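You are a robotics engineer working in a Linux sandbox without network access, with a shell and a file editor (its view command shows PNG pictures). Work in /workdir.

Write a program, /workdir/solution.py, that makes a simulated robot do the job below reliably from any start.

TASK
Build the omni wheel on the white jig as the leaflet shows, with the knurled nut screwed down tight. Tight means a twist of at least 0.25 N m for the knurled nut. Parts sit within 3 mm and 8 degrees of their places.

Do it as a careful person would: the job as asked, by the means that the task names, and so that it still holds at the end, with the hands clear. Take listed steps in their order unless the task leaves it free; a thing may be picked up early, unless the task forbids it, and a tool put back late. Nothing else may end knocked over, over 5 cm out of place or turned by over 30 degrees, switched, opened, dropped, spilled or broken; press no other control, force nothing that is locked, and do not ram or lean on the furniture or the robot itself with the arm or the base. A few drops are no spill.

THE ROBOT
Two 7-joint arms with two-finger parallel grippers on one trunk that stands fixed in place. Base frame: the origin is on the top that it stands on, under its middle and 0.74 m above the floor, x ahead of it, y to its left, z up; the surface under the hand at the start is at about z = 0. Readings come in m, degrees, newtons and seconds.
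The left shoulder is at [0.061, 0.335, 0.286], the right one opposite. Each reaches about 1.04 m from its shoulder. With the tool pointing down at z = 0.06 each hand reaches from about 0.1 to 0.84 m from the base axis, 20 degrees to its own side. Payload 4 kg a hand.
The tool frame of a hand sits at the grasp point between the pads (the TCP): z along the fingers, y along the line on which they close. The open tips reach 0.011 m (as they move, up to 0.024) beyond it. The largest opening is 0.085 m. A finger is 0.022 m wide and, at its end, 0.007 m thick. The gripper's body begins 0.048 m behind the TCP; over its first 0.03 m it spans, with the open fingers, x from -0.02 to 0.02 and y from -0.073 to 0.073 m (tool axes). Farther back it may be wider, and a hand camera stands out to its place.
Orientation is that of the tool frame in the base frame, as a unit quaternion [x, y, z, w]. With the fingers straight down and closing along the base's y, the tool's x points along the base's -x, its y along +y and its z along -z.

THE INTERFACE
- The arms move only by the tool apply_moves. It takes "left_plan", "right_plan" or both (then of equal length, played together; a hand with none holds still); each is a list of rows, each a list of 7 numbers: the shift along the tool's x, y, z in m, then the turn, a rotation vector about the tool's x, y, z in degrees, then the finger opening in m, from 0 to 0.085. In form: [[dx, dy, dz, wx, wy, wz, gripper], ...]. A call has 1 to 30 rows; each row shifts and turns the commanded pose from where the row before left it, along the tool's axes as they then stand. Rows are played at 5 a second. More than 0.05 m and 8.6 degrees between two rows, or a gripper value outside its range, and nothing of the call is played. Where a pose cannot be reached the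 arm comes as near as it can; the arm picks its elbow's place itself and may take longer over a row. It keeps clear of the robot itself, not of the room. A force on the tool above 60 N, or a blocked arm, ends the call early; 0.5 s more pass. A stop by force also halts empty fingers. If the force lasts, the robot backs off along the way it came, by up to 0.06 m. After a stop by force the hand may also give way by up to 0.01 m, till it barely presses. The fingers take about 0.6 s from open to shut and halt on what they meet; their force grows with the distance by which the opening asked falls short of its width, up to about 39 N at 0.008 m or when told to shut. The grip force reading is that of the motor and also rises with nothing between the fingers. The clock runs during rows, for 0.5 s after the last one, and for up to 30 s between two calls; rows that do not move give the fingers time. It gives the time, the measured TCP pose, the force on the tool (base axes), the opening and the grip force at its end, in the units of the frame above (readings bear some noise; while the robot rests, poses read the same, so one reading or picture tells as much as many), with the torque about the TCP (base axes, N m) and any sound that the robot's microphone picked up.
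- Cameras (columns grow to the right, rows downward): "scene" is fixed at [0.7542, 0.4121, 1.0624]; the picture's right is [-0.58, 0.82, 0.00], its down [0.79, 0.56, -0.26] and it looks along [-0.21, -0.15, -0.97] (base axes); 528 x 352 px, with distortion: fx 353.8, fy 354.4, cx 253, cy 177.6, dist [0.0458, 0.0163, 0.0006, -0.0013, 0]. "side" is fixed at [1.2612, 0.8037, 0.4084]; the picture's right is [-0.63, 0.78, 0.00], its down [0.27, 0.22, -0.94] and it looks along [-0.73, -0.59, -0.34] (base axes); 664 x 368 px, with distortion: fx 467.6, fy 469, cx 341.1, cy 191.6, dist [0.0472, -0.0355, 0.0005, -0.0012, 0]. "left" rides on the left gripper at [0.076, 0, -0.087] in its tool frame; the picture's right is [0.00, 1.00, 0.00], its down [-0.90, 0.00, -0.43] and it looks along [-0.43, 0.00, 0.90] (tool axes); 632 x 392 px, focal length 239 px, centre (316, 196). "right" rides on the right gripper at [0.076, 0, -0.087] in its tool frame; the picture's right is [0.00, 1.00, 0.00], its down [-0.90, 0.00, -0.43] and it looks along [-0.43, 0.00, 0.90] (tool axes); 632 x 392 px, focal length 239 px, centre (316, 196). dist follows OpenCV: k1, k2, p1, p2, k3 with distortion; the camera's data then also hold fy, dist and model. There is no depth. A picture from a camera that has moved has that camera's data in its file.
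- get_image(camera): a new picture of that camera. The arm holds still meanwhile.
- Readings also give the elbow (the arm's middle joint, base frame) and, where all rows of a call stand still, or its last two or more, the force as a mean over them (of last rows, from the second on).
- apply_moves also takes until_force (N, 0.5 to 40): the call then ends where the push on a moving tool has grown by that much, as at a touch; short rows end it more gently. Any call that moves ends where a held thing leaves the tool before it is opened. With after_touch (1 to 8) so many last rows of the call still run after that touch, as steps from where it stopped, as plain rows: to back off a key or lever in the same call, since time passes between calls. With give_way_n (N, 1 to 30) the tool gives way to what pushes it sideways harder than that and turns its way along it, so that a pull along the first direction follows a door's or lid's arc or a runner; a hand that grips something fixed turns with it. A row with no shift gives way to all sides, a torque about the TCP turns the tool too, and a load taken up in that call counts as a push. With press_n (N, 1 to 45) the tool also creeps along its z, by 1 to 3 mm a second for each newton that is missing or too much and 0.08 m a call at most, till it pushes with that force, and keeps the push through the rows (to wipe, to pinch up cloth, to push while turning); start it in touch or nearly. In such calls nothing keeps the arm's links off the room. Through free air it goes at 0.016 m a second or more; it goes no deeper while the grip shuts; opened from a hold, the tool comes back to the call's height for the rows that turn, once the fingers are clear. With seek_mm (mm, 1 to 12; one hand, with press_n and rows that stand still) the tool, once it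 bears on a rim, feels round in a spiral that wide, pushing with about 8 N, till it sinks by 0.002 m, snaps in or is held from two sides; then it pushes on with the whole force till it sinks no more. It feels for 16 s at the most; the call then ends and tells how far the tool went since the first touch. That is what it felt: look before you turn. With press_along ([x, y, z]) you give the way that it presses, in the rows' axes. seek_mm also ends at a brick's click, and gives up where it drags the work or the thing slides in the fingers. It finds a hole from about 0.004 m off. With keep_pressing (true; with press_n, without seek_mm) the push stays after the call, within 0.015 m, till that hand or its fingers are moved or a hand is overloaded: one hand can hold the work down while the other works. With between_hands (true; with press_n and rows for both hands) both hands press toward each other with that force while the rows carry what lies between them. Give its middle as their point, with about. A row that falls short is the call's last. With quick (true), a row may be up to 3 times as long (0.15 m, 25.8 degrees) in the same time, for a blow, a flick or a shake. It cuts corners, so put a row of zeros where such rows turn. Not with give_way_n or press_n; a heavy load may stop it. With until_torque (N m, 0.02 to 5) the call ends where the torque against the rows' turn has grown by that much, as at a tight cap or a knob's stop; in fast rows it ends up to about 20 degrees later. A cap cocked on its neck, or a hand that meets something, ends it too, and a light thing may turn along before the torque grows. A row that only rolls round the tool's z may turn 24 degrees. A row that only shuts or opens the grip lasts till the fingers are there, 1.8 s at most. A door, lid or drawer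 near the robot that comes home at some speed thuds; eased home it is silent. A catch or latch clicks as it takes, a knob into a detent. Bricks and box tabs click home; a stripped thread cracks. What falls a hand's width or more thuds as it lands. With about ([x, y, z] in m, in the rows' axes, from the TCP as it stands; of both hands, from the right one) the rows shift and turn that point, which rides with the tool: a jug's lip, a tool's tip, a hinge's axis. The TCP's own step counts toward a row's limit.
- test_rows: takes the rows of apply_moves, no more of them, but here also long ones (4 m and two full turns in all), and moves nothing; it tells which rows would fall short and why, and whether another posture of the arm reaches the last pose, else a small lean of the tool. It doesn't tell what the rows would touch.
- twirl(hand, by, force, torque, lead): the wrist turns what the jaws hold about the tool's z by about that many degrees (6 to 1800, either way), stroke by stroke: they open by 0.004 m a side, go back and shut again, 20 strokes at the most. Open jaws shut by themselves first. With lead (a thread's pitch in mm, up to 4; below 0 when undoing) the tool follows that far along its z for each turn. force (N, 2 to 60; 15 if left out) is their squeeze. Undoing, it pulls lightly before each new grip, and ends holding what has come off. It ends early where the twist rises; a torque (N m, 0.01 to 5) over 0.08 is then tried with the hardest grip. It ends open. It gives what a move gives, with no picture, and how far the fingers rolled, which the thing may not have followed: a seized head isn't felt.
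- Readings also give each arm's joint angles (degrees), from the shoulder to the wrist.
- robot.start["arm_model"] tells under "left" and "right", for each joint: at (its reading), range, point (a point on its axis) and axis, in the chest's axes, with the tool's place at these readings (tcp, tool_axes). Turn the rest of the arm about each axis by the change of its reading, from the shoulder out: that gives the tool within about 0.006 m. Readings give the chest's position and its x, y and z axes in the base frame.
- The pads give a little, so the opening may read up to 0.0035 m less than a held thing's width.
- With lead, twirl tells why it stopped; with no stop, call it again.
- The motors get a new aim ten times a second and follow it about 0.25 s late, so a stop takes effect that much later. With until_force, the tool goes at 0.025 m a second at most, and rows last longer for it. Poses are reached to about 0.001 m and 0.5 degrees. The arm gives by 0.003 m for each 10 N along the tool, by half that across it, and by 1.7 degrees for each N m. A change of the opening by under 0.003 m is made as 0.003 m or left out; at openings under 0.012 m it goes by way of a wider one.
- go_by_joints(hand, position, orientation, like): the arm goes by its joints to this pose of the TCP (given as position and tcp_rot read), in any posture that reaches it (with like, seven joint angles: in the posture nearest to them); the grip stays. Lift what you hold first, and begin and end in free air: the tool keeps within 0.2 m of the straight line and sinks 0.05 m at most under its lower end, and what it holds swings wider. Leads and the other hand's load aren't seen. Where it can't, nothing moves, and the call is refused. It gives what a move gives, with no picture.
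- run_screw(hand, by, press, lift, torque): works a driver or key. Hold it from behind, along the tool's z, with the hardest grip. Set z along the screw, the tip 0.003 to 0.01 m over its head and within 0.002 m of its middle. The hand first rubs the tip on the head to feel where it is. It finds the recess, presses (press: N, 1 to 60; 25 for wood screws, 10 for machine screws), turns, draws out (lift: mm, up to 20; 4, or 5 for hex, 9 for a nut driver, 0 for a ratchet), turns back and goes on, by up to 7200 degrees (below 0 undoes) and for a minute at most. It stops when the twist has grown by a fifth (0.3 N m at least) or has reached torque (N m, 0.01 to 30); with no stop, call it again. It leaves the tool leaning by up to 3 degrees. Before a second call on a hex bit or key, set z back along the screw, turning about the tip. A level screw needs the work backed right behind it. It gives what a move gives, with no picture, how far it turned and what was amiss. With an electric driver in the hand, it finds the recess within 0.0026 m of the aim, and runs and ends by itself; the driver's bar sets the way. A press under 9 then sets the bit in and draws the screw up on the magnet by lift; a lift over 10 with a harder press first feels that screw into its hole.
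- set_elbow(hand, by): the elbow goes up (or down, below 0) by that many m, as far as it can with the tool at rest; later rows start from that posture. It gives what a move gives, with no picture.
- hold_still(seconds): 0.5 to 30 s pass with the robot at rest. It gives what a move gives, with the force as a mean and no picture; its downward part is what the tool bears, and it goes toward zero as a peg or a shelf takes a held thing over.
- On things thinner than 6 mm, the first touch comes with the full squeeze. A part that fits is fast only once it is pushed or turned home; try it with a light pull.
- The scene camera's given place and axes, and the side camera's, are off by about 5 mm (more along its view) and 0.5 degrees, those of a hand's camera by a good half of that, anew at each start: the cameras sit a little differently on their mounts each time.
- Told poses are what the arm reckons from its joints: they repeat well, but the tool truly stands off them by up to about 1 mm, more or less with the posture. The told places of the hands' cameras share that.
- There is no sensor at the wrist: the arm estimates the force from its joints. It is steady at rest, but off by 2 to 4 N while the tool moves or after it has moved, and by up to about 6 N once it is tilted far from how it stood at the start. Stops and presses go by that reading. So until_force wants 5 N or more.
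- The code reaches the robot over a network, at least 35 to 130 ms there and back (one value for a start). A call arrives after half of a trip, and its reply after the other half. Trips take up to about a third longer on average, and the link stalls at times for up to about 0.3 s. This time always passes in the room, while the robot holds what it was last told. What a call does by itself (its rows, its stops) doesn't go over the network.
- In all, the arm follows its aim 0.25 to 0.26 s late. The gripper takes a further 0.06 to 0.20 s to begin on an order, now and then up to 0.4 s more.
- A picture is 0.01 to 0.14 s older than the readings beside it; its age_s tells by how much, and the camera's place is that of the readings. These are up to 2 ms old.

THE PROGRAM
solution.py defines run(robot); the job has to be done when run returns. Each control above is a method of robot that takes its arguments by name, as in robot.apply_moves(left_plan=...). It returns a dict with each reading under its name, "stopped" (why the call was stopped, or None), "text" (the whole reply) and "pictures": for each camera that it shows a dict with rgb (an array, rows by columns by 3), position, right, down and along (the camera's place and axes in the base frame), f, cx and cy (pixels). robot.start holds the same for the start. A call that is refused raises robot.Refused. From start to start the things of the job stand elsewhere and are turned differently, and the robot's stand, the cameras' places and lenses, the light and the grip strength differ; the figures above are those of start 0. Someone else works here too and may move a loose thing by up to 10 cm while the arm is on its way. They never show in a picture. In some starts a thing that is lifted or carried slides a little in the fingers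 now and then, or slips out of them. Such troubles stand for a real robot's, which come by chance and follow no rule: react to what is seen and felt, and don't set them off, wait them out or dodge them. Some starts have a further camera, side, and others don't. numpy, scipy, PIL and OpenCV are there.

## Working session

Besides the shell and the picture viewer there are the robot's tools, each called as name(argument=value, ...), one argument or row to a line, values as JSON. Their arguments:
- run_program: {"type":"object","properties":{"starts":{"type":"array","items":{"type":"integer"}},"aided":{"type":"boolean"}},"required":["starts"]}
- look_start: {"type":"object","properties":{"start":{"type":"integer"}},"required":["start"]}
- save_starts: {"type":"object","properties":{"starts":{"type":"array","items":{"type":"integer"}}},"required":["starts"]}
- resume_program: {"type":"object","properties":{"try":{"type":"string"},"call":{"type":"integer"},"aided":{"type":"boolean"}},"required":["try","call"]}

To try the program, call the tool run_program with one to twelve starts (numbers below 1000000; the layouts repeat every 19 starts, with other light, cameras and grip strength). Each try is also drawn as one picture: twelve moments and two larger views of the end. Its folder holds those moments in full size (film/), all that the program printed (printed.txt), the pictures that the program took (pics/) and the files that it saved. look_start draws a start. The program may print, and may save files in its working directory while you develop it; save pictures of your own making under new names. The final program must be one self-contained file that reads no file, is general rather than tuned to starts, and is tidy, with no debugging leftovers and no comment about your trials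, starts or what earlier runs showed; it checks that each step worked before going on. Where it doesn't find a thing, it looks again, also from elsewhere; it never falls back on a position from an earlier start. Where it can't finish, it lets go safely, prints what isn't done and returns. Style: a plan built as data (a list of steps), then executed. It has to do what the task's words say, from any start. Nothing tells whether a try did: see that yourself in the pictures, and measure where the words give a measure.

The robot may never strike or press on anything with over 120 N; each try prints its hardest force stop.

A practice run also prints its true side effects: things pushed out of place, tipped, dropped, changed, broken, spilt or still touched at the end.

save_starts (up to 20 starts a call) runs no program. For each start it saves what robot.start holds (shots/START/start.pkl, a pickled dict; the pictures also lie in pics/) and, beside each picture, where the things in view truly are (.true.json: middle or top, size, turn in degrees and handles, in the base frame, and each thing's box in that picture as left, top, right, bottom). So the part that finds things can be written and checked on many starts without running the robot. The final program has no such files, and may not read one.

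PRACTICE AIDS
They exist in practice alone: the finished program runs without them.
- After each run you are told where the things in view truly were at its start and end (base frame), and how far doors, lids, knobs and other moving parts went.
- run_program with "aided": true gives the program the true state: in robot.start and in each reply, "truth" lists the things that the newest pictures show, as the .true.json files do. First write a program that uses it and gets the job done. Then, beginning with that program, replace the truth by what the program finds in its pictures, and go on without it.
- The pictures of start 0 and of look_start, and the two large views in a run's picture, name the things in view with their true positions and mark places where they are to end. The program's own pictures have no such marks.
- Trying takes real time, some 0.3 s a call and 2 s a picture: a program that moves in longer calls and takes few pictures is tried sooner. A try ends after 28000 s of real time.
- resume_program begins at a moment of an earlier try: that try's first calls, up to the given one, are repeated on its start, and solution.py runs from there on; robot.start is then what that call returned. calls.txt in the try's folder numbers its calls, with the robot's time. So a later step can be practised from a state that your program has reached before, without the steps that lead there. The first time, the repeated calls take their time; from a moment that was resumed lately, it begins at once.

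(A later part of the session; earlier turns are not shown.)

View /workdir/t.png

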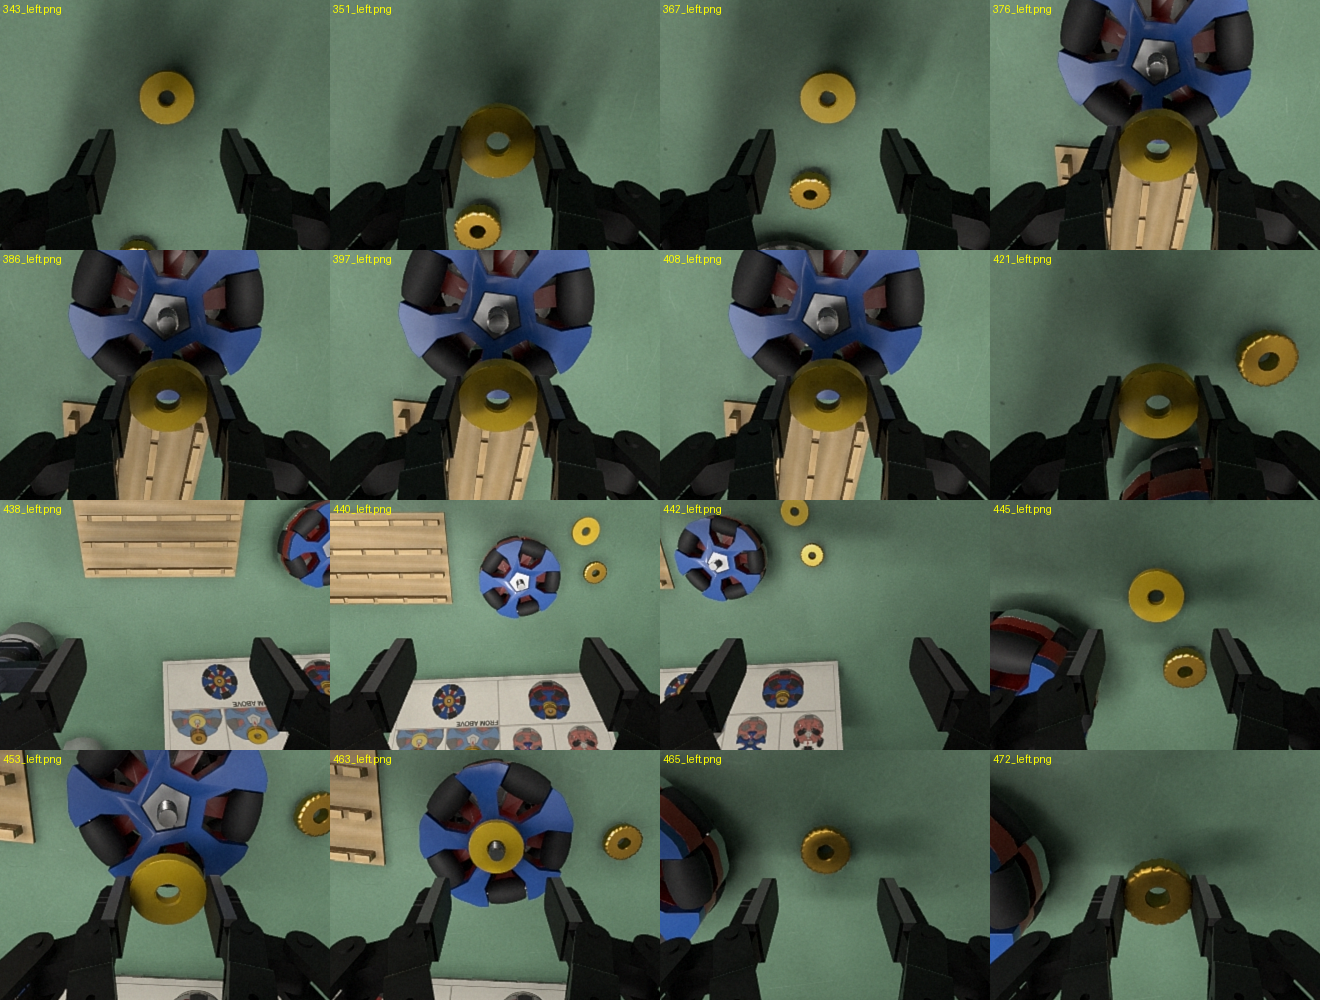

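run_program(
  starts=[2016,2018,2022,2023,2024,1011],
  aided=true,
)

```text
start 2016: the program ran to its end; ended at 1000 s after 588 calls; force stops 0; side effects: none; picture: runs/064_start2016/film.png
truly, at the start (base frame, m): hub plate middle [0.646, 0.263, 0.031], turned -103.0 degrees; middle plate middle [0.521, 0.053, 0.013], turned -45.0 degrees; cover plate middle [0.964, 0.194, 0.004], turned -64.0 degrees; thrust washer middle [0.757, 0.036, 0.004], turned -76.0 degrees; wheel roller middle [0.364, 0.259, 0.018], turned 180.0 degrees; wheel roller middle [0.312, 0.259, 0.018], turned 180.0 degrees; wheel roller middle [0.26, 0.259, 0.018], turned 180.0 degrees; wheel roller middle [0.208, 0.259, 0.018], turned -180.0 degrees; wheel roller middle [0.156, 0.259, 0.018], turned -180.0 degrees; wheel roller middle [0.364, 0.175, 0.018], turned 180.0 degrees; wheel roller middle [0.312, 0.175, 0.018], turned 180.0 degrees; wheel roller middle [0.26, 0.175, 0.018], turned 180.0 degrees; wheel roller middle [0.208, 0.175, 0.018], turned -180.0 degrees; wheel roller middle [0.156, 0.175, 0.018], turned -180.0 degrees; knurled nut middle [0.904, 0.069, 0.007], turned 93.0 degrees; leaflet middle [0.478, -0.182, 0.133], turned -172.0 degrees
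truly, at the end (base frame, m): hub plate middle [0.506, 0.204, 0.051], turned -110.0 degrees; middle plate middle [0.505, 0.202, 0.044], turned -38.0 degrees; cover plate middle [0.506, 0.201, 0.06], turned -38.0 degrees; thrust washer middle [0.506, 0.202, 0.068], turned -71.0 degrees; wheel roller middle [0.491, 0.251, 0.028], turned -74.0 degrees; wheel roller middle [0.488, 0.155, 0.028], turned -110.0 degrees; wheel roller middle [0.522, 0.249, 0.053], turned -110.0 degrees; wheel roller middle [0.464, 0.174, 0.053], turned 34.0 degrees; wheel roller middle [0.556, 0.2, 0.053], turned 178.0 degrees; wheel roller middle [0.547, 0.23, 0.028], turned -147.0 degrees; wheel roller middle [0.455, 0.204, 0.028], turned 178.0 degrees; wheel roller middle [0.545, 0.17, 0.028], turned 142.0 degrees; wheel roller middle [0.466, 0.233, 0.053], turned -38.0 degrees; wheel roller middle [0.519, 0.153, 0.053], turned -74.0 degrees; knurled nut middle [0.505, 0.202, 0.079], turned 86.0 degrees; leaflet middle [0.478, -0.182, 0.133], turned -172.0 degrees
nut started on the stud: the part slipped out of the fingers
nut started on the stud: the part slipped out of the fingers
The wheel is built and its nut is tight.

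start 2018: the program ran to its end; ended at 708 s after 382 calls; force stops 0; side effects: none; picture: runs/064_start2018/film.png
truly, at the start (base frame, m): hub plate middle [0.503, 0.341, 0.031], turned 59.0 degrees; middle plate middle [0.725, 0.113, 0.013], turned 28.0 degrees; cover plate middle [0.915, 0.222, 0.004], turned -118.0 degrees; thrust washer middle [0.576, 0.137, 0.004], turned 31.0 degrees; wheel roller middle [0.365, 0.259, 0.018], turned 180.0 degrees; wheel roller middle [0.312, 0.259, 0.018], turned 180.0 degrees; wheel roller middle [0.261, 0.259, 0.018], turned 180.0 degrees; wheel roller middle [0.208, 0.259, 0.018], turned 180.0 degrees; wheel roller middle [0.156, 0.259, 0.018], turned 180.0 degrees; wheel roller middle [0.365, 0.175, 0.018], turned 180.0 degrees; wheel roller middle [0.312, 0.175, 0.018], turned 180.0 degrees; wheel roller middle [0.261, 0.175, 0.018], turned 180.0 degrees; wheel roller middle [0.208, 0.175, 0.018], turned 180.0 degrees; wheel roller middle [0.156, 0.175, 0.018], turned 180.0 degrees; knurled nut middle [0.649, 0.298, 0.007], turned 40.0 degrees; leaflet middle [0.547, -0.131, 0.133], turned -170.0 degrees
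truly, at the end (base frame, m): hub plate middle [0.504, 0.201, 0.051], turned 37.0 degrees; middle plate middle [0.505, 0.202, 0.044], turned 37.0 degrees; cover plate middle [0.504, 0.2, 0.06], turned -107.0 degrees; thrust washer middle [0.506, 0.201, 0.068], turned 36.0 degrees; wheel roller middle [0.489, 0.249, 0.028], turned -71.0 degrees; wheel roller middle [0.49, 0.154, 0.028], turned -107.0 degrees; wheel roller middle [0.52, 0.25, 0.053], turned -107.0 degrees; wheel roller middle [0.465, 0.172, 0.053], turned 37.0 degrees; wheel roller middle [0.555, 0.203, 0.053], turned -179.0 degrees; wheel roller middle [0.545, 0.232, 0.028], turned -143.0 degrees; wheel roller middle [0.455, 0.201, 0.028], turned -179.0 degrees; wheel roller middle [0.547, 0.172, 0.028], turned 145.0 degrees; wheel roller middle [0.464, 0.231, 0.053], turned -35.0 degrees; wheel roller middle [0.522, 0.154, 0.053], turned -71.0 degrees; knurled nut middle [0.505, 0.202, 0.079], turned 170.0 degrees; leaflet middle [0.547, -0.131, 0.133], turned -170.0 degrees
The wheel is built and its nut is tight.

start 2022: the program ran to its end; ended at 789 s after 452 calls; force stops 0; side effects: none; picture: runs/064_start2022/film.png
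truly, at the start (base frame, m): hub plate middle [0.666, 0.259, 0.031], turned 35.0 degrees; middle plate middle [0.538, 0.073, 0.013], turned 142.0 degrees; cover plate middle [0.913, 0.211, 0.004], turned -101.0 degrees; thrust washer middle [0.818, 0.07, 0.004], turned 13.0 degrees; wheel roller middle [0.364, 0.259, 0.018], turned 180.0 degrees; wheel roller middle [0.312, 0.259, 0.018], turned 180.0 degrees; wheel roller middle [0.26, 0.259, 0.018], turned 180.0 degrees; wheel roller middle [0.208, 0.259, 0.018], turned -180.0 degrees; wheel roller middle [0.156, 0.259, 0.018], turned -180.0 degrees; wheel roller middle [0.364, 0.175, 0.018], turned 180.0 degrees; wheel roller middle [0.312, 0.175, 0.018], turned 180.0 degrees; wheel roller middle [0.26, 0.175, 0.018], turned 180.0 degrees; wheel roller middle [0.208, 0.175, 0.018], turned -180.0 degrees; wheel roller middle [0.156, 0.175, 0.018], turned -180.0 degrees; knurled nut middle [0.721, 0.081, 0.007], turned -114.0 degrees; leaflet middle [0.58, -0.179, 0.133], turned -168.0 degrees
truly, at the end (base frame, m): hub plate middle [0.504, 0.201, 0.051], turned 36.0 degrees; middle plate middle [0.505, 0.202, 0.044], turned 180.0 degrees; cover plate middle [0.504, 0.2, 0.06], turned -108.0 degrees; thrust washer middle [0.505, 0.202, 0.068], turned 20.0 degrees; wheel roller middle [0.489, 0.25, 0.028], turned -72.0 degrees; wheel roller middle [0.49, 0.154, 0.028], turned -108.0 degrees; wheel roller middle [0.521, 0.25, 0.053], turned -108.0 degrees; wheel roller middle [0.465, 0.173, 0.053], turned 36.0 degrees; wheel roller middle [0.555, 0.202, 0.053], turned 180.0 degrees; wheel roller middle [0.546, 0.232, 0.028], turned -144.0 degrees; wheel roller middle [0.454, 0.202, 0.028], turned -180.0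 degrees; wheel roller middle [0.546, 0.172, 0.028], turned 144.0 degrees; wheel roller middle [0.465, 0.232, 0.053], turned -36.0 degrees; wheel roller middle [0.521, 0.154, 0.053], turned -72.0 degrees; knurled nut middle [0.505, 0.202, 0.079], turned 16.0 degrees; leaflet middle [0.58, -0.179, 0.133], turned -168.0 degrees
The wheel is built and its nut is tight.

start 2023: the program ran to its end; ended at 740 s after 428 calls; force stops 0; side effects: none; picture: runs/064_start2023/film.png
truly, at the start (base frame, m): hub plate middle [0.552, 0.298, 0.031], turned 125.0 degrees; middle plate middle [0.554, 0.104, 0.013], turned 144.0 degrees; cover plate middle [0.881, 0.071, 0.004], turned -172.0 degrees; thrust washer middle [0.715, 0.081, 0.004], turned -119.0 degrees; wheel roller middle [0.365, 0.259, 0.018], turned 180.0 degrees; wheel roller middle [0.312, 0.259, 0.018], turned 180.0 degrees; wheel roller middle [0.261, 0.259, 0.018], turned 180.0 degrees; wheel roller middle [0.208, 0.259, 0.018], turned 180.0 degrees; wheel roller middle [0.156, 0.259, 0.018], turned 180.0 degrees; wheel roller middle [0.365, 0.175, 0.018], turned 180.0 degrees; wheel roller middle [0.312, 0.175, 0.018], turned 180.0 degrees; wheel roller middle [0.261, 0.175, 0.018], turned 180.0 degrees; wheel roller middle [0.208, 0.175, 0.018], turned 180.0 degrees; wheel roller middle [0.156, 0.175, 0.018], turned 180.0 degrees; knurled nut middle [0.975, 0.208, 0.007], turned 95.0 degrees; leaflet middle [0.525, -0.152, 0.133], turned -171.0 degrees
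truly, at the end (base frame, m): hub plate middle [0.505, 0.2, 0.051], turned 107.0 degrees; middle plate middle [0.505, 0.202, 0.044], turned 179.0 degrees; cover plate middle [0.503, 0.202, 0.06], turned 178.0 degrees; thrust washer middle [0.506, 0.202, 0.068], turned -114.0 degrees; wheel roller middle [0.49, 0.25, 0.028], turned -73.0 degrees; wheel roller middle [0.489, 0.154, 0.028], turned -109.0 degrees; wheel roller middle [0.522, 0.249, 0.053], turned -110.0 degrees; wheel roller middle [0.464, 0.174, 0.053], turned 35.0 degrees; wheel roller middle [0.556, 0.201, 0.053], turned 179.0 degrees; wheel roller middle [0.546, 0.231, 0.028], turned -145.0 degrees; wheel roller middle [0.454, 0.203, 0.028], turned 179.0 degrees; wheel roller middle [0.546, 0.171, 0.028], turned 143.0 degrees; wheel roller middle [0.465, 0.233, 0.053], turned -37.0 degrees; wheel roller middle [0.519, 0.154, 0.053], turned -74.0 degrees; knurled nut middle [0.505, 0.202, 0.079], turned -147.0 degrees; leaflet middle [0.525, -0.152, 0.133], turned -171.0 degrees
The wheel is built and its nut is tight.

start 2024: the program ran to its end; ended at 834 s after 464 calls; force stops 0; side effects: none; picture: runs/064_start2024/film.png
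truly, at the start (base frame, m): hub plate middle [0.648, 0.272, 0.031], turned -3.0 degrees; middle plate middle [0.53, 0.048, 0.013], turned -137.0 degrees; cover plate middle [0.952, 0.303, 0.004], turned -20.0 degrees; thrust washer middle [0.807, 0.0, 0.004], turned 164.0 degrees; wheel roller middle [0.365, 0.259, 0.018], turned 180.0 degrees; wheel roller middle [0.312, 0.259, 0.018], turned 180.0 degrees; wheel roller middle [0.261, 0.259, 0.018], turned 180.0 degrees; wheel roller middle [0.208, 0.259, 0.018], turned 180.0 degrees; wheel roller middle [0.156, 0.259, 0.018], turned 180.0 degrees; wheel roller middle [0.365, 0.175, 0.018], turned 180.0 degrees; wheel roller middle [0.312, 0.175, 0.018], turned 180.0 degrees; wheel roller middle [0.261, 0.175, 0.018], turned 180.0 degrees; wheel roller middle [0.208, 0.175, 0.018], turned 180.0 degrees; wheel roller middle [0.156, 0.175, 0.018], turned 180.0 degrees; knurled nut middle [0.852, 0.168, 0.007], turned 85.0 degrees; leaflet middle [0.441, -0.175, 0.133], turned 173.0 degrees
truly, at the end (base frame, m): hub plate middle [0.504, 0.203, 0.051], turned -36.0 degrees; middle plate middle [0.505, 0.202, 0.044], turned -108.0 degrees; cover plate middle [0.507, 0.201, 0.06], turned -36.0 degrees; thrust washer middle [0.506, 0.202, 0.068], turned 169.0 degrees; wheel roller middle [0.49, 0.25, 0.028], turned -72.0 degrees; wheel roller middle [0.489, 0.154, 0.028], turned -108.0 degrees; wheel roller middle [0.521, 0.249, 0.053], turned -108.0 degrees; wheel roller middle [0.465, 0.172, 0.053], turned 35.0 degrees; wheel roller middle [0.556, 0.201, 0.053], turned 180.0 degrees; wheel roller middle [0.546, 0.231, 0.028], turned -144.0 degrees; wheel roller middle [0.454, 0.202, 0.028], turned 180.0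 degrees; wheel roller middle [0.546, 0.172, 0.028], turned 144.0 degrees; wheel roller middle [0.465, 0.231, 0.053], turned -36.0 degrees; wheel roller middle [0.521, 0.154, 0.053], turned -72.0 degrees; knurled nut middle [0.505, 0.202, 0.079], turned -165.0 degrees; leaflet middle [0.441, -0.175, 0.133], turned 173.0 degrees
nut started on the stud: the fingers didn't close on the nut
nut started on the stud: the part slipped out of the fingers
The wheel is built and its nut is tight.

start 1011: the program ran to its end; ended at 698 s after 382 calls; force stops 0; side effects: none; picture: runs/064_start1011/film.png
truly, at the start (base frame, m): hub plate middle [0.503, 0.341, 0.031], turned 59.0 degrees; middle plate middle [0.725, 0.113, 0.013], turned 28.0 degrees; cover plate middle [0.915, 0.222, 0.004], turned -118.0 degrees; thrust washer middle [0.576, 0.137, 0.004], turned 31.0 degrees; wheel roller middle [0.365, 0.259, 0.018], turned 180.0 degrees; wheel roller middle [0.312, 0.259, 0.018], turned 180.0 degrees; wheel roller middle [0.261, 0.259, 0.018], turned 180.0 degrees; wheel roller middle [0.208, 0.259, 0.018], turned 180.0 degrees; wheel roller middle [0.156, 0.259, 0.018], turned 180.0 degrees; wheel roller middle [0.365, 0.175, 0.018], turned 180.0 degrees; wheel roller middle [0.312, 0.175, 0.018], turned 180.0 degrees; wheel roller middle [0.261, 0.175, 0.018], turned 180.0 degrees; wheel roller middle [0.208, 0.175, 0.018], turned 180.0 degrees; wheel roller middle [0.156, 0.175, 0.018], turned 180.0 degrees; knurled nut middle [0.649, 0.298, 0.007], turned 40.0 degrees; leaflet middle [0.547, -0.131, 0.133], turned -170.0 degrees
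truly, at the end (base frame, m): hub plate middle [0.503, 0.201, 0.051], turned 34.0 degrees; middle plate middle [0.505, 0.202, 0.044], turned 34.0 degrees; cover plate middle [0.504, 0.2, 0.06], turned -110.0 degrees; thrust washer middle [0.506, 0.201, 0.068], turned 34.0 degrees; wheel roller middle [0.491, 0.251, 0.028], turned -74.0 degrees; wheel roller middle [0.488, 0.155, 0.028], turned -110.0 degrees; wheel roller middle [0.523, 0.249, 0.053], turned -110.0 degrees; wheel roller middle [0.464, 0.174, 0.053], turned 34.0 degrees; wheel roller middle [0.555, 0.2, 0.053], turned 178.0 degrees; wheel roller middle [0.547, 0.23, 0.028], turned -146.0 degrees; wheel roller middle [0.454, 0.204, 0.028], turned 178.0 degrees; wheel roller middle [0.544, 0.171, 0.028], turned 142.0 degrees; wheel roller middle [0.466, 0.233, 0.053], turned -38.0 degrees; wheel roller middle [0.519, 0.153, 0.053], turned -74.0 degrees; knurled nut middle [0.505, 0.202, 0.079], turned 170.0 degrees; leaflet middle [0.547, -0.131, 0.133], turned -170.0 degrees
The wheel is built and its nut is tight.
```

```bash
cd /workdir && cmp solution.py final_062.py && echo identical && python3 -m py_compile solution.py && echo compiles && wc -l solution.py && grep -nE "truth|open\(|pickle|imwrite|np\.load|\.save\(" solution.py || echo "no truth / file access"
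```

```text
identical
compiles
1573 solution.py
no truth / file access
```

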